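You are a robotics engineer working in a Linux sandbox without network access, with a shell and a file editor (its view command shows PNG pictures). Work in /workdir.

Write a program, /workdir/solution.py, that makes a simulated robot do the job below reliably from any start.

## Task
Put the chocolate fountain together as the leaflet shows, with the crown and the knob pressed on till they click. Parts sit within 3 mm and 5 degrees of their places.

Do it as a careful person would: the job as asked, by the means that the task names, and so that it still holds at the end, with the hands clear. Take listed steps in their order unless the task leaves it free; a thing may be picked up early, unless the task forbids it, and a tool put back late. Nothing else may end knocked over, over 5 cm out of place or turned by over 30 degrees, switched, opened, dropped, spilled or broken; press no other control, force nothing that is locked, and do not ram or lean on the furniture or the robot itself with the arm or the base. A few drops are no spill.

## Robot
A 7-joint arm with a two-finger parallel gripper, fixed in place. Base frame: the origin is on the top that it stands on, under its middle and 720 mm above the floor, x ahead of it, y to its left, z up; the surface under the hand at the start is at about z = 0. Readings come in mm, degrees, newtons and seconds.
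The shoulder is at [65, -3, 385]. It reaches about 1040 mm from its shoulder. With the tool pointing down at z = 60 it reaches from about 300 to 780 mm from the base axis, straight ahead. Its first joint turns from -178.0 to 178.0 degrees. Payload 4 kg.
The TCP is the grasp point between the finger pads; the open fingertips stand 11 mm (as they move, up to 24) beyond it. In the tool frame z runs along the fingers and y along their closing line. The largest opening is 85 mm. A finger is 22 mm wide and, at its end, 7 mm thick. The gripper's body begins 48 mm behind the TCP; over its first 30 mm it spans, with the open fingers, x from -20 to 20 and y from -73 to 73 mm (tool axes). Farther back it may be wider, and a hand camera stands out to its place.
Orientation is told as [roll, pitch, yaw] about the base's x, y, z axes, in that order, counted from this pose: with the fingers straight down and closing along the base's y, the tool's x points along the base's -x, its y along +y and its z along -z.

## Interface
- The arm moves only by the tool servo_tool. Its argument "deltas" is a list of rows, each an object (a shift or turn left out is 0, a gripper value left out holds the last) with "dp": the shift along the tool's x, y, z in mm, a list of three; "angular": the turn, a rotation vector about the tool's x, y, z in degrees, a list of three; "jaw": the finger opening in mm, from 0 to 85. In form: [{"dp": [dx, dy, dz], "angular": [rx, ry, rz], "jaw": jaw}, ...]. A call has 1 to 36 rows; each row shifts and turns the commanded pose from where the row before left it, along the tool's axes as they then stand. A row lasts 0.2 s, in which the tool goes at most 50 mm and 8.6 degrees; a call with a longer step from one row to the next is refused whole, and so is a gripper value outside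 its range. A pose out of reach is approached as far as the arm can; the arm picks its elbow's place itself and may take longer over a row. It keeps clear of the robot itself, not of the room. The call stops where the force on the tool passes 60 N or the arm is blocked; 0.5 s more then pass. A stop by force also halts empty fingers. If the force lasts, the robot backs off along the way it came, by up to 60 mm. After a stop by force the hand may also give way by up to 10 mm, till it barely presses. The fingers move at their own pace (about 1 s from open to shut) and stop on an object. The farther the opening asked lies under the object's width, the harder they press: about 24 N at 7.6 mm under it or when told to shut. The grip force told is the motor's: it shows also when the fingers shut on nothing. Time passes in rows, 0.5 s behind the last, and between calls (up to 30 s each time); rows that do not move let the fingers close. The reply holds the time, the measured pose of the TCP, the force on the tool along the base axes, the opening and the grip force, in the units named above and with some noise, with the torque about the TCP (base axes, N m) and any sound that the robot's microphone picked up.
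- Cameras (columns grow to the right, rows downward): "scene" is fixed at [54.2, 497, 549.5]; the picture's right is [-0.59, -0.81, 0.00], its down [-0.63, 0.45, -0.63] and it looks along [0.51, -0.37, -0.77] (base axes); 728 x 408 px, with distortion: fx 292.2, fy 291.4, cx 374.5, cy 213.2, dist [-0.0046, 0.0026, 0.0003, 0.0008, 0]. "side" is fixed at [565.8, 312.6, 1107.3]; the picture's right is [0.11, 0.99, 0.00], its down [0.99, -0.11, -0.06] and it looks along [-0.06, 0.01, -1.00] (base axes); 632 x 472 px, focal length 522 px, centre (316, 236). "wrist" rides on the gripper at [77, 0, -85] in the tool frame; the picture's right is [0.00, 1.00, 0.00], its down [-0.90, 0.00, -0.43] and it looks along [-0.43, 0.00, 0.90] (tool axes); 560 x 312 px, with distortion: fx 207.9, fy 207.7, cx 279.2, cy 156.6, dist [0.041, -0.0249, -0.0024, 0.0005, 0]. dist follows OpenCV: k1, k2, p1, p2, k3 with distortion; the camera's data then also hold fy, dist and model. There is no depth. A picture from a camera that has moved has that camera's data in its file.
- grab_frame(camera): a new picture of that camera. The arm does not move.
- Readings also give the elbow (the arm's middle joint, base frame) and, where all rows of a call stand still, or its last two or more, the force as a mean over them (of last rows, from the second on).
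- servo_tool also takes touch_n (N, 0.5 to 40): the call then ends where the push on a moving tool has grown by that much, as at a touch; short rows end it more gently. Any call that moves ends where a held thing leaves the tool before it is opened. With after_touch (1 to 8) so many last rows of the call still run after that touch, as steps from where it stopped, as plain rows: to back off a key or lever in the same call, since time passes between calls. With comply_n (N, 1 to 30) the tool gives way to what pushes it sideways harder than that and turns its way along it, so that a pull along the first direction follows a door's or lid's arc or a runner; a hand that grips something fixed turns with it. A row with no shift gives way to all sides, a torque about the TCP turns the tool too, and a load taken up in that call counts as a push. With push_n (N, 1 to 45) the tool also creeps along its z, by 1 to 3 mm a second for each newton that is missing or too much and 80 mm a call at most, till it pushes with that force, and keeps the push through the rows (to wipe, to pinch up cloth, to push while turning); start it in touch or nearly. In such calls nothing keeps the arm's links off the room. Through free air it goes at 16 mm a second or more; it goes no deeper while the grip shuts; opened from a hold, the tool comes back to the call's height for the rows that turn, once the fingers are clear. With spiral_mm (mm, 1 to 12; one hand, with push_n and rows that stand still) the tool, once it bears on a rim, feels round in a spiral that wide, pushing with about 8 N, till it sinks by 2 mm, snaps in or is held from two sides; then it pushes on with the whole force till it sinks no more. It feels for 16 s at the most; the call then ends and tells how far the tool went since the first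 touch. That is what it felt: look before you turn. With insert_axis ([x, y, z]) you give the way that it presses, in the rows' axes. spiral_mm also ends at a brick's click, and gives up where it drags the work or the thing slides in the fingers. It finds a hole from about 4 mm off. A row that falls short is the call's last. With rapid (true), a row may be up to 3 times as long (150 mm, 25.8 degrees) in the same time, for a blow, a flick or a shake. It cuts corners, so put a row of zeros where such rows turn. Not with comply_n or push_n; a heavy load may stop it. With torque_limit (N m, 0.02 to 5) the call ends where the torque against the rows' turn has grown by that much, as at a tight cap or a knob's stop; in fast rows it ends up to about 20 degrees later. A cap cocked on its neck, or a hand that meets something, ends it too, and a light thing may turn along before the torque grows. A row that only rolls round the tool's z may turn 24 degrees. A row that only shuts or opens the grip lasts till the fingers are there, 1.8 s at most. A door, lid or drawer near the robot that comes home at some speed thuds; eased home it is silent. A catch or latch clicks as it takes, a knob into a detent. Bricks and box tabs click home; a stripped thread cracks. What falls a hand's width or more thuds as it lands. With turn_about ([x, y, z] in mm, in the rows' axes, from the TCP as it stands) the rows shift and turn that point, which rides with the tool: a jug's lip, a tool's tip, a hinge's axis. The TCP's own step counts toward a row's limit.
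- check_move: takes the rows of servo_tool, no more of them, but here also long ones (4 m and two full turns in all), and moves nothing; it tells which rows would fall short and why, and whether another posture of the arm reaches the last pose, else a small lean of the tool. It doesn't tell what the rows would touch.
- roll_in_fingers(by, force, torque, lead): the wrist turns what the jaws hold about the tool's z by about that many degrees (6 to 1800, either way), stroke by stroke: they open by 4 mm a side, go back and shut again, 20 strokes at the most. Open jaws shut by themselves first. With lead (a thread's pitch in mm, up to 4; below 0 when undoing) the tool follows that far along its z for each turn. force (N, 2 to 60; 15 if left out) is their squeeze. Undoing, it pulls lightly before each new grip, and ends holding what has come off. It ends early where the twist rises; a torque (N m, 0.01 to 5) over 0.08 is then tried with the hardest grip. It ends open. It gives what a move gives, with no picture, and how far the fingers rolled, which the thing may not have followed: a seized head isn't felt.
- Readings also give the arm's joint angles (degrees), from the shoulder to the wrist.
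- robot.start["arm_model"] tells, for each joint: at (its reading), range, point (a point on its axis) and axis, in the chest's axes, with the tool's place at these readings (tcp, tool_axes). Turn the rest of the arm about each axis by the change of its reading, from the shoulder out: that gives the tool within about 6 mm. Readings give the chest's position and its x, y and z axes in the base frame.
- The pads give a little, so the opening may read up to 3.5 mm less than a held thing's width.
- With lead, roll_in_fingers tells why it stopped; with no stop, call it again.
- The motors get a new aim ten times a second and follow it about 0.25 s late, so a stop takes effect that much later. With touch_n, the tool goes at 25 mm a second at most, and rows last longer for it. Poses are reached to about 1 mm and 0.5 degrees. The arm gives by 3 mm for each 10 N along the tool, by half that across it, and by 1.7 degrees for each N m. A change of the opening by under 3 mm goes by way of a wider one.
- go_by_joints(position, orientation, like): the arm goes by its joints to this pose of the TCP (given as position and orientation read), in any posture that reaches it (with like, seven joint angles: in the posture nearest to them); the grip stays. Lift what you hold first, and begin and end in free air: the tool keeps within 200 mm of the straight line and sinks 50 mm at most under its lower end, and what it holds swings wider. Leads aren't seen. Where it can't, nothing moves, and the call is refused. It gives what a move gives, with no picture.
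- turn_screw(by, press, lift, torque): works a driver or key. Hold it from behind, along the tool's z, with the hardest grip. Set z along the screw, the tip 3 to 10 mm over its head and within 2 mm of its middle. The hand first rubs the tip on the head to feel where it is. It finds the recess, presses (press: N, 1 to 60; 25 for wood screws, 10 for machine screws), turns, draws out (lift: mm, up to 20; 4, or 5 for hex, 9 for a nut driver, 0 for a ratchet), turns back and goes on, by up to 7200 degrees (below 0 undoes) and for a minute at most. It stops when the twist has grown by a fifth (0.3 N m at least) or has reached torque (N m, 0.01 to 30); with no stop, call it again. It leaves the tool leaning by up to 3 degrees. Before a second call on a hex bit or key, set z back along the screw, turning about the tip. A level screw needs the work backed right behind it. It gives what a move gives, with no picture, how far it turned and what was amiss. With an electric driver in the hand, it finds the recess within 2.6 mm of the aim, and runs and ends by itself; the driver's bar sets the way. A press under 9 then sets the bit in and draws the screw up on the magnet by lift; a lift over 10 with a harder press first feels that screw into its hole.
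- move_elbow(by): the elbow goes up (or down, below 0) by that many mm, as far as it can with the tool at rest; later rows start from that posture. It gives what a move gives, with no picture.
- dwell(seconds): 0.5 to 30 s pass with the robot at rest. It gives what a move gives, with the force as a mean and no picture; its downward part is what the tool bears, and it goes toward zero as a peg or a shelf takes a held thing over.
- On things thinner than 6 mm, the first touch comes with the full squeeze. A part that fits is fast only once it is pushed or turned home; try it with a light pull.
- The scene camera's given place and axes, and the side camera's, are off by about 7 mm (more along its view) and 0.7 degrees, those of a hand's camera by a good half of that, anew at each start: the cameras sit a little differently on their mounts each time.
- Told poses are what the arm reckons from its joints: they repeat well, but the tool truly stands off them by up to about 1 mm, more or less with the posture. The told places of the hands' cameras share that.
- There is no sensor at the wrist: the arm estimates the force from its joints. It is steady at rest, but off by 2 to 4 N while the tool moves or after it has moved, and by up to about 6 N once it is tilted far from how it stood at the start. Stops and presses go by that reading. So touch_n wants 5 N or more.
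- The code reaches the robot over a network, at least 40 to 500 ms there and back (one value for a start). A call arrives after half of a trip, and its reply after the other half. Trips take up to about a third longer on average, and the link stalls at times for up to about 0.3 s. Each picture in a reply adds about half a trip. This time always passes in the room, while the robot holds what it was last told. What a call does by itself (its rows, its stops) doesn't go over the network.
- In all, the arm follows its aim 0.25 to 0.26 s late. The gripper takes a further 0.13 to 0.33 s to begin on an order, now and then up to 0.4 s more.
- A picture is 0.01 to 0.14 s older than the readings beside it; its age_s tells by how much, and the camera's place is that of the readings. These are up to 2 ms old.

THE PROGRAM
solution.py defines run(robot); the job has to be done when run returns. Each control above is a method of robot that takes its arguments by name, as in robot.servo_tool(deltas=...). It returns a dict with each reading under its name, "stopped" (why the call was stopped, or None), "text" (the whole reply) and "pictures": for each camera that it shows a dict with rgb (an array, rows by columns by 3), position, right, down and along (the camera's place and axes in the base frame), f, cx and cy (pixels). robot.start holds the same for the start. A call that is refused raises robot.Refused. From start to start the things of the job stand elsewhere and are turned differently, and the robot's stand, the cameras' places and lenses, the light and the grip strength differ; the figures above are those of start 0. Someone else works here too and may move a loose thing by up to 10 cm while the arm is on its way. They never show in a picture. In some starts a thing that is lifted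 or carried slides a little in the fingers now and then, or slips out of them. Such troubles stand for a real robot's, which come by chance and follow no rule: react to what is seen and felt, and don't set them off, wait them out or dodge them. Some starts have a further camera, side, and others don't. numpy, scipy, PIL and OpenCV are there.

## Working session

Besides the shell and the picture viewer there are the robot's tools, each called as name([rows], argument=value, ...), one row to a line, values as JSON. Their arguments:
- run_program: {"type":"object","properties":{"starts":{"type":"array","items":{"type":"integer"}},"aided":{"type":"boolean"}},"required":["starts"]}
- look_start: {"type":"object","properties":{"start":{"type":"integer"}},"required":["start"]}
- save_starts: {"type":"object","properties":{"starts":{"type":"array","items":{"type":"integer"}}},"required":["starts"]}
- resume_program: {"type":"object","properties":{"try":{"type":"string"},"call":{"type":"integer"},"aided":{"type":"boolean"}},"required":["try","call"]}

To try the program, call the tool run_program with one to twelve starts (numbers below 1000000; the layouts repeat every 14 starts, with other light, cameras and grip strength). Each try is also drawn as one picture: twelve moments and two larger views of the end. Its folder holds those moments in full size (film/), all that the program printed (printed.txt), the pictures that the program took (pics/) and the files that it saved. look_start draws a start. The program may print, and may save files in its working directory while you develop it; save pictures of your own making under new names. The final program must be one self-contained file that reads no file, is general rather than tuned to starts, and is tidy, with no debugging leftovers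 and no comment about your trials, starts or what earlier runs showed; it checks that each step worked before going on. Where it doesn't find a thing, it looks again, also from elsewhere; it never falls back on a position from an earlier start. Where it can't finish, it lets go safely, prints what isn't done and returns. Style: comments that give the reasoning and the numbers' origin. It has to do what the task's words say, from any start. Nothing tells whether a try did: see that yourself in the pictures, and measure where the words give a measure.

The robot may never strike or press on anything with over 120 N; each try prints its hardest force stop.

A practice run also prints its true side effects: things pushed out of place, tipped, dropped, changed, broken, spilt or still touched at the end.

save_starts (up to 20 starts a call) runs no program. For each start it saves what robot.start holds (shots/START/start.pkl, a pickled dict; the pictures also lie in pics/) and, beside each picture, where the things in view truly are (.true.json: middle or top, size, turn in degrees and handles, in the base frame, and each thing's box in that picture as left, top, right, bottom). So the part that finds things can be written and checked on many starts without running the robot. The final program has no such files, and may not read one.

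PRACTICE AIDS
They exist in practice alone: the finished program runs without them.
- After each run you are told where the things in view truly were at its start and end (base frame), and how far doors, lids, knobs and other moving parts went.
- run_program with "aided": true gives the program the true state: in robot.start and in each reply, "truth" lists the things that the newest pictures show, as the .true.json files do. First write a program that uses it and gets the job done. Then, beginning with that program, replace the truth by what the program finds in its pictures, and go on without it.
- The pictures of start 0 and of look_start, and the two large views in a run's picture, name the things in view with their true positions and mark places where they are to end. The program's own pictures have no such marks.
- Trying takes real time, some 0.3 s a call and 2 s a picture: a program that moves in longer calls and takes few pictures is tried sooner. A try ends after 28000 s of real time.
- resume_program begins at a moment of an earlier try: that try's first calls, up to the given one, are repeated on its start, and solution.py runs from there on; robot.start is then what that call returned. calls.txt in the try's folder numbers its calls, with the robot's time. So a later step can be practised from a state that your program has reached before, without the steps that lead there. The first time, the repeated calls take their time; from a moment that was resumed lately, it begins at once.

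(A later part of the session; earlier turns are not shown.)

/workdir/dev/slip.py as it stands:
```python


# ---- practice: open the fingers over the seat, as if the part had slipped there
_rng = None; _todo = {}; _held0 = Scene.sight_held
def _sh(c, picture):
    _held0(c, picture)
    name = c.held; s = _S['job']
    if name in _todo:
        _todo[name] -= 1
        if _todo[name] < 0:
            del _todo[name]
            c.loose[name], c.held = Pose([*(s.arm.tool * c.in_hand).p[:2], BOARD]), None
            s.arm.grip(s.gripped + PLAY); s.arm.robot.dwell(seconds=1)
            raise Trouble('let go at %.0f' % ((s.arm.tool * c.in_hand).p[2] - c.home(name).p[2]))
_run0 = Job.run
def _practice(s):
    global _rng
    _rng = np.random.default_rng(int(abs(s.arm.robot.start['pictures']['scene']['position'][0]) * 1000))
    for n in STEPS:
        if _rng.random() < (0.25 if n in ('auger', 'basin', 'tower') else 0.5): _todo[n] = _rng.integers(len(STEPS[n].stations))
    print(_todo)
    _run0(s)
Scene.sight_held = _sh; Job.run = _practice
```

run_program(starts=[82,83,84,85,86,87,88,89,90,91,92,93], aided=true)

```text
start 82: the program ran to its end; ended at 559 s after 329 calls; force stops 0; side effects: none; picture: runs/020_start82/film.png
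truly, at the start (base frame, mm): chocolate fountain base middle [438.0, 380.0, 43.0], turned 59.0 degrees; fountain basin middle [359.0, 48.0, 27.0], turned 92.0 degrees; fountain auger middle [505.0, 31.0, 92.0], turned 92.0 degrees; fountain tower middle [507.0, -40.0, 92.0], turned 92.0 degrees; largest fountain tier middle [344.0, 597.0, 22.0], turned 87.0 degrees; large fountain tier middle [494.0, 718.0, 22.0], turned 87.0 degrees; small fountain tier middle [488.0, 580.0, 22.0], turned 87.0 degrees; smallest fountain tier middle [345.0, 737.0, 22.0], turned 87.0 degrees; fountain crown middle [502.0, 95.0, 21.0], turned 92.0 degrees; control knob middle [500.0, 162.0, 19.0], turned 92.0 degrees; blue drying board middle [404.0, 49.0, 12.0], turned 92.0 degrees
truly, at the end (base frame, mm): chocolate fountain base middle [438.0, 380.0, 43.0], turned 59.0 degrees; fountain basin middle [410.0, 396.0, 78.0], turned 102.0 degrees; fountain auger middle [411.0, 396.0, 155.0], turned 55.0 degrees; fountain tower middle [409.0, 397.0, 147.0], turned 154.0 degrees; largest fountain tier middle [409.0, 397.0, 113.0], turned 75.0 degrees; large fountain tier middle [409.0, 397.0, 141.0], turned 70.0 degrees; small fountain tier middle [409.0, 396.0, 169.0], turned 130.0 degrees; smallest fountain tier middle [409.0, 396.0, 197.0], turned 38.0 degrees; fountain crown middle [409.0, 397.0, 233.0], turned 101.0 degrees; control knob middle [507.0, 339.0, 40.0], turned 43.0 degrees; blue drying board middle [404.0, 49.0, 12.0], turned 92.0 degrees; leaflet middle [126.0, 382.0, 133.0], turned 91.0 degrees; teal drying board middle [416.0, 653.0, 5.0], turned 87.0 degrees
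practice slip
{'largest tier': np.int64(1), 'large tier': np.int64(0), 'small tier': np.int64(1), 'smallest tier': np.int64(1)}
largest tier: let go at 38
look_for largest tier 141
large tier: let go at 111
look_for large tier 179
small tier: let go at 38
look_for small tier 219
smallest tier: let go at 40
look_for smallest tier 264
b0 a-0 <1.2> t-0 c0 k-0 | calls 329 sim 559

start 83: the program ran to its end; ended at 552 s after 321 calls; force stops 0; side effects: none; picture: runs/020_start83/film.png
truly, at the start (base frame, mm): chocolate fountain base middle [384.0, 335.0, 43.0], turned 87.0 degrees; fountain basin middle [361.0, 36.0, 27.0], turned 97.0 degrees; fountain auger middle [507.0, 32.0, 92.0], turned 97.0 degrees; fountain tower middle [516.0, -38.0, 92.0], turned 97.0 degrees; largest fountain tier middle [330.0, 600.0, 22.0], turned 94.0 degrees; large fountain tier middle [467.0, 736.0, 22.0], turned 94.0 degrees; small fountain tier middle [476.0, 599.0, 22.0], turned 94.0 degrees; smallest fountain tier middle [316.0, 739.0, 22.0], turned 94.0 degrees; fountain crown middle [499.0, 97.0, 21.0], turned 97.0 degrees; control knob middle [490.0, 163.0, 19.0], turned 97.0 degrees; blue drying board middle [405.0, 42.0, 12.0], turned 97.0 degrees
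truly, at the end (base frame, mm): chocolate fountain base middle [384.0, 335.0, 43.0], turned 87.0 degrees; fountain basin middle [353.0, 336.0, 78.0], turned 128.0 degrees; fountain auger middle [352.0, 337.0, 155.0], turned 177.0 degrees; fountain tower middle [353.0, 336.0, 147.0], turned 148.0 degrees; largest fountain tier middle [353.0, 335.0, 113.0], turned 58.0 degrees; large fountain tier middle [353.0, 335.0, 141.0], turned 122.0 degrees; small fountain tier middle [353.0, 336.0, 169.0], turned 64.0 degrees; smallest fountain tier middle [352.0, 336.0, 197.0], turned -7.0 degrees; fountain crown middle [353.0, 336.0, 233.0], turned 96.0 degrees; control knob middle [464.0, 331.0, 40.0], turned 78.0 degrees; leaflet middle [128.0, 437.0, 133.0], turned 92.0 degrees; blue drying board middle [405.0, 42.0, 12.0], turned 97.0 degrees; teal drying board middle [396.0, 664.0, 5.0], turned 94.0 degrees
practice slip
{'auger': np.int64(0), 'largest tier': np.int64(0), 'large tier': np.int64(0), 'small tier': np.int64(1)}
auger: let go at 70
auger: the arm fell short of its goal
look_for auger 85
largest tier: let go at 140
look_for largest tier 152
large tier: let go at 111
look_for large tier 190
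small tier: let go at 38
look_for small tier 230
b-0 <1.4> t0 s1 c1 k-1 | calls 321 sim 552

start 84: the program ran to its end; ended at 593 s after 334 calls; force stops 0; side effects: none; picture: runs/020_start84/film.png
truly, at the start (base frame, mm): chocolate fountain base middle [380.0, 332.0, 43.0], turned 81.0 degrees; fountain basin middle [370.0, 55.0, 27.0], turned 90.0 degrees; fountain auger middle [515.0, 33.0, 92.0], turned 90.0 degrees; fountain tower middle [515.0, -38.0, 92.0], turned 90.0 degrees; largest fountain tier middle [345.0, 573.0, 22.0], turned 97.0 degrees; large fountain tier middle [474.0, 718.0, 22.0], turned 97.0 degrees; small fountain tier middle [491.0, 581.0, 22.0], turned 97.0 degrees; smallest fountain tier middle [324.0, 712.0, 22.0], turned 97.0 degrees; fountain crown middle [515.0, 98.0, 21.0], turned 90.0 degrees; control knob middle [515.0, 165.0, 19.0], turned 90.0 degrees; leaflet middle [106.0, 423.0, 133.0], turned 88.0 degrees; teal drying board middle [408.0, 641.0, 5.0], turned 97.0 degrees
truly, at the end (base frame, mm): chocolate fountain base middle [380.0, 332.0, 43.0], turned 82.0 degrees; fountain basin middle [348.0, 336.0, 78.0], turned 119.0 degrees; fountain auger middle [348.0, 336.0, 155.0], turned 82.0 degrees; fountain tower middle [348.0, 335.0, 147.0], turned 139.0 degrees; largest fountain tier middle [348.0, 336.0, 113.0], turned 59.0 degrees; large fountain tier middle [348.0, 335.0, 141.0], turned 115.0 degrees; small fountain tier middle [348.0, 335.0, 169.0], turned 75.0 degrees; smallest fountain tier middle [348.0, 336.0, 197.0], turned 3.0 degrees; fountain crown middle [348.0, 335.0, 233.0], turned 99.0 degrees; control knob middle [459.0, 320.0, 41.0], turned 60.0 degrees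; blue drying board middle [415.0, 55.0, 12.0], turned 90.0 degrees; leaflet middle [106.0, 423.0, 133.0], turned 88.0 degrees; teal drying board middle [408.0, 641.0, 5.0], turned 97.0 degrees
practice slip
{'auger': np.int64(0), 'large tier': np.int64(1), 'small tier': np.int64(1), 'smallest tier': np.int64(1)}
auger: let go at 69
look_for auger 79
large tier: let go at 38
look_for large tier 180
small tier: let go at 38
look_for small tier 221
smallest tier: let go at 41
look_for smallest tier 266
b-0 <1.2> t-0 l1 c1 k-1 | calls 334 sim 593

start 85: the program ran to its end; ended at 217 s after 104 calls; force stops 0; side effects: none; picture: runs/020_start85/film.png
truly, at the start (base frame, mm): chocolate fountain base middle [410.0, 362.0, 43.0], turned 60.0 degrees; fountain basin middle [369.0, 46.0, 27.0], turned 93.0 degrees; fountain auger middle [515.0, 31.0, 92.0], turned 93.0 degrees; fountain tower middle [519.0, -40.0, 92.0], turned 93.0 degrees; largest fountain tier middle [345.0, 601.0, 22.0], turned 87.0 degrees; large fountain tier middle [496.0, 722.0, 22.0], turned 87.0 degrees; small fountain tier middle [489.0, 584.0, 22.0], turned 87.0 degrees; smallest fountain tier middle [347.0, 741.0, 22.0], turned 87.0 degrees; fountain crown middle [512.0, 96.0, 21.0], turned 93.0 degrees; control knob middle [509.0, 163.0, 19.0], turned 93.0 degrees; leaflet middle [137.0, 477.0, 133.0], turned 94.0 degrees; blue drying board middle [414.0, 48.0, 12.0], turned 93.0 degrees
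truly, at the end (base frame, mm): chocolate fountain base middle [410.0, 362.0, 43.0], turned 60.0 degrees; fountain basin middle [382.0, 377.0, 78.0], turned 95.0 degrees; fountain auger middle [385.0, 367.0, 155.0], turned -30.0 degrees; fountain tower middle [519.0, -40.0, 92.0], turned 93.0 degrees; largest fountain tier middle [345.0, 601.0, 22.0], turned 87.0 degrees; large fountain tier middle [496.0, 722.0, 22.0], turned 87.0 degrees; small fountain tier middle [489.0, 584.0, 22.0], turned 87.0 degrees; smallest fountain tier middle [347.0, 741.0, 22.0], turned 87.0 degrees; fountain crown middle [512.0, 96.0, 21.0], turned 93.0 degrees; control knob middle [509.0, 163.0, 19.0], turned 93.0 degrees; leaflet middle [137.0, 477.0, 133.0], turned 94.0 degrees; teal drying board middle [418.0, 658.0, 5.0], turned 87.0 degrees; blue drying board middle [414.0, 48.0, 12.0], turned 93.0 degrees
practice slip
{'auger': np.int64(0), 'tower': np.int64(0), 'small tier': np.int64(0), 'crown': np.int64(1)}
auger: let go at 70
auger: the arm fell short of its goal
auger: the arm fell short of its goal
auger: the arm fell short of its goal
auger: the arm fell short of its goal
auger: the arm fell short of its goal
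auger: the arm fell short of its goal
auger: the arm fell short of its goal
Giving up: the auger could not be fitted. Not fitted: auger, tower, largest tier, large tier, small tier, smallest tier, crown, knob
The hand is not clear: the arm fell short of its goal
b0 | calls 104 sim 217

start 86: the program ran to its end; ended at 525 s after 294 calls; force stops 0; side effects: none; picture: runs/020_start86/film.png
truly, at the start (base frame, mm): chocolate fountain base middle [420.0, 346.0, 43.0], turned 71.0 degrees; fountain basin middle [369.0, 53.0, 27.0], turned 93.0 degrees; fountain auger middle [514.0, 38.0, 92.0], turned 93.0 degrees; fountain tower middle [518.0, -32.0, 92.0], turned 93.0 degrees; largest fountain tier middle [327.0, 602.0, 22.0], turned 84.0 degrees; large fountain tier middle [484.0, 714.0, 22.0], turned 84.0 degrees; small fountain tier middle [470.0, 577.0, 22.0], turned 84.0 degrees; smallest fountain tier middle [336.0, 741.0, 22.0], turned 84.0 degrees; fountain crown middle [511.0, 103.0, 21.0], turned 93.0 degrees; control knob middle [508.0, 170.0, 19.0], turned 93.0 degrees; blue drying board middle [413.0, 56.0, 12.0], turned 93.0 degrees
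truly, at the end (base frame, mm): chocolate fountain base middle [420.0, 346.0, 43.0], turned 71.0 degrees; fountain basin middle [390.0, 357.0, 78.0], turned 112.0 degrees; fountain auger middle [390.0, 357.0, 155.0], turned 71.0 degrees; fountain tower middle [389.0, 357.0, 147.0], turned 141.0 degrees; largest fountain tier middle [389.0, 356.0, 113.0], turned 25.0 degrees; large fountain tier middle [389.0, 357.0, 141.0], turned 81.0 degrees; small fountain tier middle [389.0, 357.0, 169.0], turned 111.0 degrees; smallest fountain tier middle [389.0, 357.0, 197.0], turned 24.0 degrees; fountain crown middle [389.0, 357.0, 233.0], turned 101.0 degrees; control knob middle [496.0, 321.0, 40.0], turned 53.0 degrees; blue drying board middle [413.0, 56.0, 12.0], turned 93.0 degrees; teal drying board middle [403.0, 654.0, 5.0], turned 84.0 degrees
practice slip
{'largest tier': np.int64(0), 'small tier': np.int64(0)}
largest tier: let go at 140
look_for largest tier 137
small tier: let go at 85
look_for small tier 197
b-1 a0 <1.3> t1 l2 s1 c1 k-0 | calls 294 sim 525

start 87: the program ran to its end; ended at 636 s after 325 calls; force stops 0; side effects: none; picture: runs/020_start87/film.png
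truly, at the start (base frame, mm): chocolate fountain base middle [421.0, 366.0, 43.0], turned 86.0 degrees; fountain basin middle [366.0, 46.0, 27.0], turned 99.0 degrees; fountain auger middle [513.0, 46.0, 92.0], turned 99.0 degrees; fountain tower middle [523.0, -25.0, 92.0], turned 99.0 degrees; largest fountain tier middle [339.0, 602.0, 22.0], turned 90.0 degrees; large fountain tier middle [484.0, 730.0, 22.0], turned 90.0 degrees; small fountain tier middle [484.0, 592.0, 22.0], turned 90.0 degrees; smallest fountain tier middle [334.0, 742.0, 22.0], turned 90.0 degrees; fountain crown middle [503.0, 110.0, 21.0], turned 99.0 degrees; control knob middle [493.0, 176.0, 19.0], turned 99.0 degrees; blue drying board middle [410.0, 53.0, 12.0], turned 99.0 degrees
truly, at the end (base frame, mm): chocolate fountain base middle [421.0, 366.0, 43.0], turned 86.0 degrees; fountain basin middle [389.0, 369.0, 78.0], turned 128.0 degrees; fountain auger middle [389.0, 369.0, 155.0], turned 85.0 degrees; fountain tower middle [389.0, 369.0, 147.0], turned 153.0 degrees; largest fountain tier middle [389.0, 368.0, 113.0], turned -40.0 degrees; large fountain tier middle [389.0, 368.0, 141.0], turned 69.0 degrees; small fountain tier middle [389.0, 369.0, 169.0], turned 87.0 degrees; smallest fountain tier middle [389.0, 369.0, 197.0], turned 34.0 degrees; fountain crown middle [389.0, 369.0, 233.0], turned 97.0 degrees; control knob middle [501.0, 360.0, 40.0], turned 77.0 degrees; teal drying board middle [409.0, 662.0, 5.0], turned 90.0 degrees; blue drying board middle [410.0, 53.0, 12.0], turned 99.0 degrees; leaflet middle [99.0, 402.0, 133.0], turned 99.0 degrees
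practice slip
{'largest tier': np.int64(0), 'small tier': np.int64(0)}
largest tier: let go at 140
look_for largest tier 137
small tier: let go at 84
look_for small tier 223
b0 a0 <1.7> t0 l0 l1 s1 c1 k0 <0.7> | calls 325 sim 636

start 88: the program ran to its end; ended at 745 s after 347 calls; force stops 0; side effects: none; picture: runs/020_start88/film.png
truly, at the start (base frame, mm): chocolate fountain base middle [412.0, 363.0, 43.0], turned 61.0 degrees; fountain basin middle [361.0, 41.0, 27.0], turned 96.0 degrees; fountain auger middle [507.0, 34.0, 92.0], turned 96.0 degrees; fountain tower middle [515.0, -36.0, 92.0], turned 96.0 degrees; largest fountain tier middle [336.0, 582.0, 22.0], turned 88.0 degrees; large fountain tier middle [485.0, 705.0, 22.0], turned 88.0 degrees; small fountain tier middle [481.0, 568.0, 22.0], turned 88.0 degrees; smallest fountain tier middle [336.0, 722.0, 22.0], turned 88.0 degrees; fountain crown middle [501.0, 99.0, 21.0], turned 96.0 degrees; control knob middle [493.0, 166.0, 19.0], turned 96.0 degrees; leaflet middle [107.0, 408.0, 133.0], turned 88.0 degrees; teal drying board middle [408.0, 640.0, 5.0], turned 88.0 degrees
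truly, at the end (base frame, mm): chocolate fountain base middle [412.0, 363.0, 43.0], turned 61.0 degrees; fountain basin middle [384.0, 379.0, 78.0], turned 106.0 degrees; fountain auger middle [384.0, 379.0, 155.0], turned 153.0 degrees; fountain tower middle [384.0, 378.0, 147.0], turned 147.0 degrees; largest fountain tier middle [336.0, 582.0, 22.0], turned 88.0 degrees; large fountain tier middle [485.0, 705.0, 22.0], turned 88.0 degrees; small fountain tier middle [481.0, 568.0, 22.0], turned 88.0 degrees; smallest fountain tier middle [336.0, 722.0, 22.0], turned 88.0 degrees; fountain crown middle [384.0, 378.0, 233.0], turned 95.0 degrees; control knob middle [482.0, 324.0, 40.0], turned 46.0 degrees; blue drying board middle [406.0, 46.0, 12.0], turned 96.0 degrees; teal drying board middle [408.0, 640.0, 5.0], turned 88.0 degrees; leaflet middle [107.0, 408.0, 133.0], turned 88.0 degrees
practice drop
['auger', 'knob'] False
auger: laid down
look_for auger 77
auger: the auger had fallen over
look_for auger 120
auger: the auger had fallen over
look_for auger 163
knob: the arm fell short of its goal
look_for knob 305
b-0 a8 a9 a-0 <1.3> t0 c0 k-0 | calls 347 sim 744

start 89: the program ran to its end; ended at 919 s after 468 calls; force stops 0; side effects: none; picture: runs/020_start89/film.png
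truly, at the start (base frame, mm): chocolate fountain base middle [382.0, 399.0, 43.0], turned 70.0 degrees; fountain basin middle [370.0, 55.0, 27.0], turned 90.0 degrees; fountain auger middle [515.0, 33.0, 92.0], turned 90.0 degrees; fountain tower middle [515.0, -38.0, 92.0], turned 90.0 degrees; largest fountain tier middle [320.0, 602.0, 22.0], turned 90.0 degrees; large fountain tier middle [465.0, 730.0, 22.0], turned 90.0 degrees; small fountain tier middle [465.0, 592.0, 22.0], turned 90.0 degrees; smallest fountain tier middle [315.0, 742.0, 22.0], turned 90.0 degrees; fountain crown middle [515.0, 98.0, 21.0], turned 90.0 degrees; control knob middle [515.0, 165.0, 19.0], turned 90.0 degrees; leaflet middle [90.0, 364.0, 133.0], turned 91.0 degrees
truly, at the end (base frame, mm): chocolate fountain base middle [382.0, 399.0, 43.0], turned 70.0 degrees; fountain basin middle [352.0, 410.0, 78.0], turned 108.0 degrees; fountain auger middle [352.0, 410.0, 155.0], turned 67.0 degrees; fountain tower middle [351.0, 410.0, 147.0], turned 143.0 degrees; largest fountain tier middle [351.0, 409.0, 113.0], turned -6.0 degrees; large fountain tier middle [351.0, 409.0, 141.0], turned 80.0 degrees; small fountain tier middle [351.0, 410.0, 169.0], turned 137.0 degrees; smallest fountain tier middle [351.0, 410.0, 197.0], turned 23.0 degrees; fountain crown middle [351.0, 410.0, 233.0], turned -64.0 degrees; control knob middle [457.0, 372.0, 40.0], turned 47.0 degrees; teal drying board middle [390.0, 662.0, 5.0], turned 90.0 degrees; leaflet middle [90.0, 364.0, 133.0], turned 91.0 degrees; blue drying board middle [415.0, 55.0, 12.0], turned 90.0 degrees
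practice slip
{'largest tier': np.int64(0), 'small tier': np.int64(0), 'smallest tier': np.int64(1), 'knob': np.int64(0)}
largest tier: let go at 140
look_for largest tier 143
small tier: let go at 84
look_for small tier 203
smallest tier: let go at 41
look_for smallest tier 240
crown: the crown slipped out of the fingers
look_for crown 272
crown: the crown had fallen over
look_for crown 319
crown: the crown had fallen over
look_for crown 359
knob: let go at 90
look_for knob 425
b8 b-0 a-0 <1.4> t0 l1 c0 k0 | calls 468 sim 919

start 90: the program ran to its end; ended at 989 s after 518 calls; force stops 0; side effects: none; picture: runs/020_start90/film.png
truly, at the start (base frame, mm): chocolate fountain base middle [408.0, 402.0, 43.0], turned 76.0 degrees; fountain basin middle [366.0, 53.0, 27.0], turned 92.0 degrees; fountain auger middle [512.0, 36.0, 92.0], turned 92.0 degrees; fountain tower middle [514.0, -35.0, 92.0], turned 92.0 degrees; largest fountain tier middle [331.0, 617.0, 22.0], turned 87.0 degrees; large fountain tier middle [482.0, 739.0, 22.0], turned 87.0 degrees; small fountain tier middle [475.0, 601.0, 22.0], turned 87.0 degrees; smallest fountain tier middle [333.0, 757.0, 22.0], turned 87.0 degrees; fountain crown middle [510.0, 101.0, 21.0], turned 92.0 degrees; control knob middle [508.0, 168.0, 19.0], turned 92.0 degrees; blue drying board middle [411.0, 55.0, 12.0], turned 92.0 degrees
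truly, at the end (base frame, mm): chocolate fountain base middle [408.0, 402.0, 43.0], turned 76.0 degrees; fountain basin middle [376.0, 409.0, 78.0], turned 99.0 degrees; fountain auger middle [377.0, 410.0, 155.0], turned 164.0 degrees; fountain tower middle [376.0, 409.0, 147.0], turned 142.0 degrees; largest fountain tier middle [331.0, 617.0, 22.0], turned 87.0 degrees; large fountain tier middle [482.0, 739.0, 22.0], turned 87.0 degrees; small fountain tier middle [475.0, 601.0, 22.0], turned 87.0 degrees; smallest fountain tier middle [333.0, 757.0, 22.0], turned 87.0 degrees; fountain crown middle [376.0, 409.0, 233.0], turned 125.0 degrees; control knob middle [485.0, 382.0, 40.0], turned 63.0 degrees; teal drying board middle [404.0, 674.0, 5.0], turned 87.0 degrees; blue drying board middle [411.0, 55.0, 12.0], turned 92.0 degrees; leaflet middle [106.0, 443.0, 133.0], turned 96.0 degrees
practice drop
['auger', 'crown'] False
basin: the basin slipped out of the fingers
look_for basin 47
basin: the basin slipped out of the fingers
look_for basin 82
basin: the basin slipped out of the fingers
look_for basin 119
auger: laid down
look_for auger 184
auger: the auger had fallen over
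look_for auger 226
auger: the auger had fallen over
look_for auger 269
crown: laid down
look_for crown 411
crown: the crown had fallen over
look_for crown 452
b1 a9 a9 a9 a9 a9 a9 a9 a0 <1.2> t0 c0 k-0 | calls 518 sim 989

start 91: the program ran to its end; ended at 886 s after 528 calls; force stops 0; side effects: none; picture: runs/020_start91/film.png
truly, at the start (base frame, mm): chocolate fountain base middle [402.0, 346.0, 43.0], turned 120.0 degrees; fountain basin middle [360.0, 56.0, 27.0], turned 93.0 degrees; fountain auger middle [506.0, 40.0, 92.0], turned 93.0 degrees; fountain tower middle [509.0, -31.0, 92.0], turned 93.0 degrees; largest fountain tier middle [345.0, 575.0, 22.0], turned 91.0 degrees; large fountain tier middle [487.0, 705.0, 22.0], turned 91.0 degrees; small fountain tier middle [490.0, 567.0, 22.0], turned 91.0 degrees; smallest fountain tier middle [337.0, 715.0, 22.0], turned 91.0 degrees; fountain crown middle [503.0, 105.0, 21.0], turned 93.0 degrees; control knob middle [499.0, 172.0, 19.0], turned 93.0 degrees; blue drying board middle [405.0, 58.0, 12.0], turned 93.0 degrees
truly, at the end (base frame, mm): chocolate fountain base middle [402.0, 346.0, 43.0], turned 120.0 degrees; fountain basin middle [374.0, 330.0, 78.0], turned 155.0 degrees; fountain auger middle [374.0, 330.0, 155.0], turned 122.0 degrees; fountain tower middle [374.0, 329.0, 147.0], turned 143.0 degrees; largest fountain tier middle [374.0, 329.0, 113.0], turned 51.0 degrees; large fountain tier middle [375.0, 329.0, 141.0], turned 53.0 degrees; small fountain tier middle [374.0, 329.0, 169.0], turned 57.0 degrees; smallest fountain tier middle [374.0, 330.0, 197.0], turned 55.0 degrees; fountain crown middle [374.0, 329.0, 233.0], turned 101.0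 degrees; control knob middle [471.0, 386.0, 40.0], turned 104.0 degrees; teal drying board middle [414.0, 636.0, 5.0], turned 91.0 degrees; leaflet middle [135.0, 481.0, 133.0], turned 87.0 degrees; blue drying board middle [405.0, 58.0, 12.0], turned 93.0 degrees
practice slip
{'large tier': np.int64(1), 'small tier': np.int64(0), 'smallest tier': np.int64(0), 'crown': np.int64(0)}
basin: the basin slipped out of the fingers
look_for basin 45
large tier: let go at 38
look_for large tier 200
look_for small tier 221
small tier: let go at 86
look_for small tier 259
smallest tier: the smallest tier slipped out of the fingers
look_for smallest tier 299
smallest tier: let go at 70
look_for smallest tier 337
smallest tier: the smallest tier could not be gripped
look_for smallest tier 439
crown: let go at 70
look_for crown 483
b0 a-0 <1.7> t0 l-0 <-0.3> k-0 | calls 528 sim 886

start 92: the program ran to its end; ended at 1244 s after 592 calls; force stops 0; side effects: none; picture: runs/020_start92/film.png
truly, at the start (base frame, mm): chocolate fountain base middle [424.0, 361.0, 43.0], turned 94.0 degrees; fountain basin middle [365.0, 53.0, 27.0], turned 90.0 degrees; fountain auger middle [510.0, 32.0, 92.0], turned 90.0 degrees; fountain tower middle [510.0, -39.0, 92.0], turned 90.0 degrees; largest fountain tier middle [335.0, 570.0, 22.0], turned 93.0 degrees; large fountain tier middle [474.0, 705.0, 22.0], turned 93.0 degrees; small fountain tier middle [481.0, 567.0, 22.0], turned 93.0 degrees; smallest fountain tier middle [324.0, 710.0, 22.0], turned 93.0 degrees; fountain crown middle [510.0, 97.0, 21.0], turned 90.0 degrees; control knob middle [510.0, 164.0, 19.0], turned 90.0 degrees; leaflet middle [109.0, 409.0, 133.0], turned 92.0 degrees
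truly, at the end (base frame, mm): chocolate fountain base middle [424.0, 361.0, 43.0], turned 94.0 degrees; fountain basin middle [392.0, 359.0, 78.0], turned 124.0 degrees; fountain auger middle [392.0, 359.0, 155.0], turned 180.0 degrees; fountain tower middle [391.0, 359.0, 147.0], turned 137.0 degrees; largest fountain tier middle [335.0, 570.0, 22.0], turned 93.0 degrees; large fountain tier middle [474.0, 705.0, 22.0], turned 93.0 degrees; small fountain tier middle [481.0, 567.0, 22.0], turned 93.0 degrees; smallest fountain tier middle [324.0, 710.0, 22.0], turned 93.0 degrees; fountain crown middle [391.0, 359.0, 233.0], turned 93.0 degrees; control knob middle [504.0, 366.0, 40.0], turned 0.0 degrees; teal drying board middle [403.0, 633.0, 5.0], turned 93.0 degrees; blue drying board middle [410.0, 54.0, 12.0], turned 90.0 degrees; leaflet middle [109.0, 409.0, 133.0], turned 92.0 degrees
practice drop
['auger', 'knob'] True
look_for basin 34
auger: laid down
look_for auger 99
auger: the auger had fallen over
look_for auger 159
auger: the auger had fallen over
look_for auger 202
crown: the crown slipped out of the fingers
look_for crown 302
knob: laid down
look_for knob 369
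knob: the knob is not to be seen at its place
look_for knob 425
knob: the knob had fallen over
look_for knob 466
knob: the knob had fallen over
look_for knob 506
knob: the knob had fallen over
look_for knob 546
b-0 a9 a0 <1.3> t-0 <0.7> <0.5> | calls 592 sim 1244

start 93: the program ran to its end; ended at 1004 s after 520 calls; force stops 0; side effects: none; picture: runs/020_start93/film.png
truly, at the start (base frame, mm): chocolate fountain base middle [383.0, 338.0, 43.0], turned 107.0 degrees; fountain basin middle [359.0, 54.0, 27.0], turned 93.0 degrees; fountain auger middle [505.0, 39.0, 92.0], turned 93.0 degrees; fountain tower middle [508.0, -32.0, 92.0], turned 93.0 degrees; largest fountain tier middle [341.0, 590.0, 22.0], turned 86.0 degrees; large fountain tier middle [495.0, 707.0, 22.0], turned 86.0 degrees; small fountain tier middle [484.0, 570.0, 22.0], turned 86.0 degrees; smallest fountain tier middle [346.0, 730.0, 22.0], turned 86.0 degrees; fountain crown middle [501.0, 104.0, 21.0], turned 93.0 degrees; control knob middle [498.0, 171.0, 19.0], turned 93.0 degrees; leaflet middle [115.0, 388.0, 133.0], turned 86.0 degrees
truly, at the end (base frame, mm): chocolate fountain base middle [383.0, 338.0, 43.0], turned 107.0 degrees; fountain basin middle [353.0, 328.0, 78.0], turned 179.0 degrees; fountain auger middle [353.0, 329.0, 155.0], turned 21.0 degrees; fountain tower middle [353.0, 329.0, 147.0], turned 166.0 degrees; largest fountain tier middle [341.0, 590.0, 22.0], turned 86.0 degrees; large fountain tier middle [495.0, 707.0, 22.0], turned 86.0 degrees; small fountain tier middle [484.0, 570.0, 22.0], turned 86.0 degrees; smallest fountain tier middle [346.0, 730.0, 22.0], turned 86.0 degrees; fountain crown middle [353.0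, 329.0, 233.0], turned -15.0 degrees; control knob middle [460.0, 362.0, 40.0], turned 94.0 degrees; teal drying board middle [415.0, 645.0, 5.0], turned 86.0 degrees; blue drying board middle [404.0, 56.0, 12.0], turned 93.0 degrees; leaflet middle [115.0, 388.0, 133.0], turned 86.0 degrees
practice drop
['auger', 'crown'] True
look_for basin 34
basin: the basin slipped out of the fingers
look_for basin 68
auger: laid down
look_for auger 131
auger: the auger had fallen over
look_for auger 191
auger: the auger had fallen over
look_for auger 235
tower: the tower slipped out of the fingers
look_for tower 331
crown: laid down
look_for crown 397
crown: the arm fell short of its goal
look_for crown 443
crown: the arm was stopped: stopped in row 4: the held thing left the tool; the commanded pose is now the measured one
b-1 a11 a11 a10 a11 a1 <1.3> t-0 <0.8> | calls 520 sim 1004
```

```bash
cd /workdir; grep -A14 "TROUBLE let go at 70" runs/020_start85/log.txt | cut -c1-200; echo; tail -8 runs/020_start85/log.txt | cut -c1-200; echo 83; grep -A9 "TROUBLE let go at 70" runs/020_start83/log.txt | cut -c1-200; for s in 88 93; do echo $s; grep -B4 "TROUBLE the arm fell short" runs/020_start$s/log.txt | cut -c1-200; done; echo 91; grep -B36 "TROUBLE the smallest tier could not" runs/020_start91/log.txt | cut -c1-200 | head -20;  grep -E "CANDIDATES smallest|PICKED smallest" runs/020_start91/log.txt | cut -c1-250
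```

```text
TROUBLE let go at 70
  #75 t144 step[0.0 0.0 95.0] {} p[383.7 376.8 400.3] err[-0.2 0.1 0.3] [0.0 0.0 -0.1] F[1 -2 -1] w28.3  
INSPECT
  #77 t151 step[5.1 65.0 -142.0] {'pace': 48, 'jaw': 85} p[404.6 365.6 278.0] err[-0.5 0.7 0.0] [-0.2 -0.1 0.4] F[1 -2 -0] w85.1  [55 33 13 86 -8 62 -70]
  #78 t152 step[0.5 -0.7 -118.7] {} p[413.8 367.9 185.9] err[8.7 3.0 26.6] [0.9 -0.1 0.0] F[4 -8 44] w85.1  [52 41 11 92 -10 48 -67]
TROUBLE the arm fell short of its goal
  #79 t154 step[0.0 0.0 214.1] {} p[405.0 364.6 374.1] err[-8.8 -3.3 -25.9] [-0.7 0.0 0.0] F[2 -0 -2] w85.1  [54 28 13 76 -6 77 -71]
INSPECT
  #81 t161 step[4.9 65.0 -142.5] {'pace': 48, 'jaw': 85} p[405.0 364.3 277.0] err[-0.1 -0.6 -1.0] [-0.2 0.5 0.2] F[1 -2 -1] w85.1  [54 33 12 86 -7 62 -70]
  #82 t163 step[0.1 0.6 -117.7] {} p[412.1 370.5 188.3] err[7.0 5.6 29.0] [1.0 0.1 -0.1] F[4 -5 47] w85.1  [53 40 11 92 -11 49 -67]
TROUBLE the arm fell short of its goal
  #83 t165 step[0.0 0.0 211.7] {} p[405.4 365.1 371.6] err[-6.7 -5.4 -28.4] [-1.0 -0.2 -0.1] F[0 -0 -1] w85.1  [55 28 14 76 -7 76 -71]
INSPECT
  #85 t172 step[4.9 64.9 -141.3] {'pace': 48, 'jaw': 85} p[404.8 364.8 278.4] err[-0.3 -0.1 0.4] [-0.1 0.1 0.1] F[1 -3 -2] w85.1  [54 33 12 86 -7 62 -70]
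  #86 t173 step[0.3 0.1 -119.1] {} p[414.5 369.8 188.1] err[9.4 4.9 28.8] [1.0 -0.2 0.0] F[5 -5 48] w85.1  [52 40 10 92 -10 48 -68]

INSPECT
  #101 t214 step[4.5 65.1 -141.9] {'pace': 48, 'jaw': 85} p[404.7 365.5 278.2] err[-0.4 0.6 0.2] [0.2 -0.0 -0.1] F[1 -2 -1] w85.1  [54 33 12 87 -7 61 -70]
  #102 t215 step[0.4 -0.6 -118.9] {} p[412.9 369.7 188.1] err[7.8 4.8 28.8] [1.1 0.3 0.1] F[4 -5 48] w85.1  [53 40 11 91 -11 49 -67]
TROUBLE the arm fell short of its goal
TROUBLE the auger could not be fitted
  #103 t216 step[0.0 0.0 89.9] {} p[404.7 364.8 249.0] err[-8.2 -4.9 -29.0] [-1.2 -0.3 -0.1] F[2 -2 -1] w85.1  
TROUBLE the arm fell short of its goal
  #104 grip 85 w85.1 g0.0 moved[0.0 -0.1 -0.4] F[2 -2 -2]
83
TROUBLE let go at 70
  #77 t144 step[0.0 0.0 94.9] {} p[353.7 337.0 400.4] err[-0.1 0.0 0.4] [0.1 0.0 0.0] F[1 1 0] w28.5  
INSPECT
  #79 t149 step[-22.0 36.6 -142.5] {'pace': 48, 'jaw': 85} p[378.2 336.6 277.6] err[-0.0 -0.2 -0.4] [-0.2 0.1 0.3] F[-0 0 -0] w85.1  [53 28 9 94 -5 58 -45]
  #80 t150 step[0.0 0.2 -118.3] {} p[387.3 344.4 187.2] err[9.1 7.6 27.9] [2.1 -0.3 -0.4] F[3 1 50] w85.1  [50 36 7 100 -8 42 -42]
TROUBLE the arm fell short of its goal
  #81 t152 step[0.0 0.0 212.8] {} p[378.0 336.5 372.5] err[-9.3 -7.9 -27.5] [-1.7 0.4 0.2] F[0 1 -2] w85.1  [52 22 9 85 -4 73 -46]
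INSPECT
  #83 t157 step[-22.8 37.4 -142.3] {'pace': 48, 'jaw': 85} p[377.3 337.5 277.6] err[-0.9 0.7 -0.4] [-0.3 -0.3 -0.1] F[-0 1 -0] w85.1  [52 28 8 95 -4 58 -46]
  #84 t159 step[0.9 -0.7 -118.3] {} p[378.6 336.5 158.9] err[0.4 -0.3 -0.4] [0.1 0.1 -0.1] F[-2 -0 2] w85.1  [50 39 6 102 -6 40 -44]
88
  #289 t627 step[0.0 0.0 25.0] {'pace': 8} p[498.9 168.1 60.2] err[-0.2 -0.3 0.2] [0.0 0.0 0.0] F[3 -0 -0] w25.6  
TAKEN knob Way(azimuth=20, lean=-12, hold=4, width=25.9, cost=0) [0.2 -0.0 27.9] tilt[-12.0 0.0]
  #290 t638 step[0.0 0.0 220.1] {'pace': 30} p[498.7 168.0 280.7] err[-0.2 -0.1 0.4] [0.0 0.0 0.0] F[4 0 0] w25.6  [26 37 9 80 -5 76 4]
  #291 t642 step[7.8 -82.1 15.3] {'pace': 30, 'jaw': None} p[504.8 105.0 291.9] err[-1.7 19.1 -4.1] [-26.9 -1.1 -25.7] F[5 1 -1] w25.6  
TROUBLE the arm fell short of its goal
93
PUT_BACK
  #426 t840 step[0.0 0.0 269.6] {'pace': 18} p[496.9 297.4 336.1] err[0.0 0.4 0.4] [-0.1 0.1 0.1] F[1 -0 -2] w52.9  [25 34 -17 74 10 74 89]
  #427 t844 step[-33.1 -140.4 -13.1] {'pace': 18, 'jaw': None} p[464.1 156.1 322.9] err[0.3 -0.9 -0.1] [0.0 -0.3 -0.1] F[-0 -2 -0] w52.1  [-37 20 -34 140 -107 34 158]
  #428 t846 step[-0.3 0.9 -241.8] {'pace': 18, 'jaw': None} p[466.1 156.7 211.1] err[2.3 -0.3 130.0] [0.1 0.1 0.2] F[-2 -4 0] w52.1  [10 44 27 145 -117 73 175]
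TROUBLE the arm fell short of its goal
91
  #415 t707 step[-0.2 0.4 0.0] {'jaw': 58.3} p[376.1 315.5 297.7] err[0.3 -0.6 -0.2] [-0.1 -0.2 -0.1] F[-0 0 -2] w58.1  
  #416 LOOK
      fit smallest tier [416] q0.45 n224 sh0.99 [372.7 326.8 202.2] tilt[4.1 -3.8] d[-1.1 0.5 -6.7] TRUE[374.0 330.0] z[184.0, 209.0] yaw-35.0 tilt0
      fit smallest tier [416] q0.00 n0 sh0.00 [373.9 326.3 8.0] tilt[0.0 0.0] d[0.0 0.0 0.0] TRUE[374.0 330.0] z[184.0, 209.0] yaw-35.0 tilt0
      fit smallest tier [416] q0.00 n0 sh0.00 [373.9 326.3 -0.7] tilt[0.0 0.0] d[0.0 0.0 0.0] TRUE[374.0 330.0] z[184.0, 209.0] yaw-35.0 tilt0
  #417 t710 step[-3.3 -1.7 -45.5] {'pace': 10, 'touch': 10} p[373.2 314.9 252.7] err[0.4 1.1 0.5] [-0.0 0.0 -0.1] F[-1 1 0] w58.1  
  #418 t711 step[-1.4 -0.8 -12.4] {'pace': 5, 'touch': 10} p[371.7 313.8 239.4] err[-0.1 -0.3 -0.9] [-0.1 0.1 -0.1] F[-1 1 -0] w58.1  
  #419 LOOK
      fit smallest tier [419] q0.37 n243 sh0.84 [373.5 330.5 200.4] tilt[4.1 -5.2] d[0.8 3.7 -1.8] TRUE[374.0 330.0] z[184.0, 209.0] yaw-35.0 tilt0
      fit smallest tier [419] q0.00 n0 sh0.00 [372.7 326.8 8.0] tilt[0.0 0.0] d[0.0 0.0 0.0] TRUE[374.0 330.0] z[184.0, 209.0] yaw-35.0 tilt0
      fit smallest tier [419] q0.00 n0 sh0.00 [372.7 326.8 -0.7] tilt[0.0 0.0] d[0.0 0.0 0.0] TRUE[374.0 330.0] z[184.0, 209.0] yaw-35.0 tilt0
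      fit smallest tier [416, 419] q0.32 n440 sh0.93 [373.6 330.8 199.8] tilt[2.8 -5.1] d[0.1 0.3 -0.6] TRUE[374.0 330.0] z[184.0, 209.0] yaw-35.0 tilt0
      fit smallest tier [416, 419] q0.00 n0 sh0.00 [373.5 330.5 8.0] tilt[0.0 0.0] d[0.0 0.0 0.0] TRUE[374.0 330.0] z[184.0, 209.0] yaw-35.0 tilt0
      fit smallest tier [416, 419] q0.00 n0 sh0.00 [373.5 330.5 -0.7] tilt[0.0 0.0] d[0.0 0.0 0.0] TRUE[374.0 330.0] z[184.0, 209.0] yaw-35.0 tilt0
  #420 t713 step[0.1 3.4 -1.9] {'pace': 3, 'touch': 10} p[372.0 317.7 238.3] err[0.2 0.5 0.8] [0.2 -0.2 0.0] F[-1 2 0] w58.1  
  #421 grip 0 w33.4 g29.5 moved[-0.2 -0.9 -0.2] F[0 2 -1]
  #422 grip 58.3 w58.9 g0.1 moved[0.1 -0.1 0.0] F[-0 4 -2]
  #423 t718 step[0.0 0.0 161.9] {} p[372.1 316.0 399.3] err[0.2 -0.7 -0.7] [-0.0 -0.1 -0.2] F[-1 1 -1] w58.9  [-40 11 -67 126 -61 30 94]
  #426 t728 step[-24.4 15.3 -132.4] {'pace': 48, 'jaw': 85} p[375.8 315.3 287.3] err[0.4 -0.6 -0.1] [-0.0 0.2 -0.2] F[-1 2 -1] w85.1  [2 22 -22 136 -107 31 148]
  #427 t729 step[-0.4 0.6 0.1] {'jaw': 58.3} p[374.9 316.8 287.2] err[-0.5 0.9 -0.2] [-0.1 -0.3 0.2] F[-2 2 -1] w58.5  
CANDIDATES smallest tier ['0.58 [337.6 717.1 7.8] tilt[0.0 0.0]']  TRUE[337.0 716.0] z[9.0, 34.0] yaw0.0 tilt0
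CANDIDATES smallest tier ['0.60 [337.7 716.4 7.5] tilt[0.0 0.0]', '0.22 [327.5 706.8 40.5] tilt[-20.2 29.8]']  TRUE[337.0 716.0] z[9.0, 34.0] yaw0.0 tilt0
PICKED smallest tier True [337.7 716.4 7.5] tilt[0.0 0.0]  TRUE[337.0 716.0] z[9.0, 34.0] yaw0.0 tilt0
CANDIDATES smallest tier ['0.34 [372.1 328.1 206.1] tilt[2.7 7.2]', '0.30 [369.1 323.8 194.5] tilt[2.0 2.8]', '0.23 [276.6 232.7 38.3] tilt[21.3 27.8]']  TRUE[373.0 329.0] z[192.0, 251.0] yaw-40.0 tilt23
CANDIDATES smallest tier ['0.38 [372.5 323.4 209.8] tilt[2.2 10.5]', '0.24 [380.3 331.3 228.6] tilt[-2.3 5.8]']  TRUE[373.0 329.0] z[192.0, 251.0] yaw-40.0 tilt23
CANDIDATES smallest tier ['0.34 [373.0 325.4 212.8] tilt[3.4 9.2]', '0.33 [371.6 323.0 199.3] tilt[5.2 8.1]']  TRUE[373.0 329.0] z[192.0, 251.0] yaw-40.0 tilt23
CANDIDATES smallest tier ['0.27 [372.3 331.1 204.1] tilt[-2.0 1.0]']  TRUE[373.0 329.0] z[192.0, 251.0] yaw-40.0 tilt23
PICKED smallest tier True [372.5 323.4 209.8] tilt[2.2 10.5]  TRUE[373.0 329.0] z[192.0, 251.0] yaw-40.0 tilt23
CANDIDATES smallest tier ['0.44 [374.8 329.3 182.9] tilt[0.3 0.5]', '0.24 [274.2 241.9 26.4] tilt[19.8 20.5]']  TRUE[374.0 330.0] z[184.0, 209.0] yaw-35.0 tilt0
CANDIDATES smallest tier ['0.46 [374.9 329.6 183.2] tilt[-0.3 -0.0]', '0.24 [374.5 330.6 202.6] tilt[-0.3 -3.0]']  TRUE[374.0 330.0] z[184.0, 209.0] yaw-35.0 tilt0
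CANDIDATES smallest tier ['0.44 [374.4 328.5 183.2] tilt[0.7 -1.9]', '0.33 [377.1 327.0 202.9] tilt[1.1 0.1]']  TRUE[374.0 330.0] z[184.0, 209.0] yaw-35.0 tilt0
PICKED smallest tier True [374.9 329.6 183.2] tilt[-0.3 -0.0]  TRUE[374.0 330.0] z[184.0, 209.0] yaw-35.0 tilt0
```

```bash
cd /workdir && ls && ls src dev && wc -l src/* && cat dev/build.sh dev/mix.sh
```

```text
dev
pics
runs
shots
solution.py
src
start0
v
dev:
E.pkl
E2.pkl
a1.py
a2.py
a3.py
bench.py
bench_show.py
build.sh
drop.py
dv.py
fake.py
fallen.py
final.py
geo.py
held.py
lib.py
lib2.py
lying.py
mix.sh
mont.py
p6_old.py
p7_old.py
pos.pkl
q.py
slides.py
slip.py
sub.py
t1.py
t10.py
t11.py
t12.py
t13.py
t2.py
t3.py
t4.py
t5.py
t6.py
t7.py
t8.py
t9.py
tail.py
yaw.py

src:
p1_geom.py
p3_vision.py
p3z_shapes.py
p4_fit.py
p5_arm.py
p6_scene.py
p7_job.py
   90 src/p1_geom.py
  211 src/p3_vision.py
   24 src/p3z_shapes.py
  189 src/p4_fit.py
   85 src/p5_arm.py
  228 src/p6_scene.py
  546 src/p7_job.py
 1373 total
cd /workdir; cat $(ls src/p*.py | LC_ALL=C sort) > dev/final.py; if [ "$1" = final ]; then cp dev/final.py solution.py; else cat dev/final.py dev/tail.py > solution.py; fi; python3 -m pyflakes dev/final.py 2>/dev/null; python3 -c "import ast;ast.parse(open('solution.py').read())"; wc -l dev/final.py
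cd /workdir; bash dev/build.sh
python3 - <<'P'
a=open('dev/drop.py').read(); b=open('dev/slip.py').read()
s=open('solution.py').read()
s+="\n_run1 = run\ndef run(robot):\n    k = int(int(abs(robot.start['pictures']['scene']['position'][1]) * 10 + 0.5) % 3 > 0)\n    print('practice', ['drop', 'slip'][k])\n    exec(["+repr(a)+", "+repr(b)+"][k], globals())\n    _run1(robot)\n"
open('solution.py','w').write(s)
P
```

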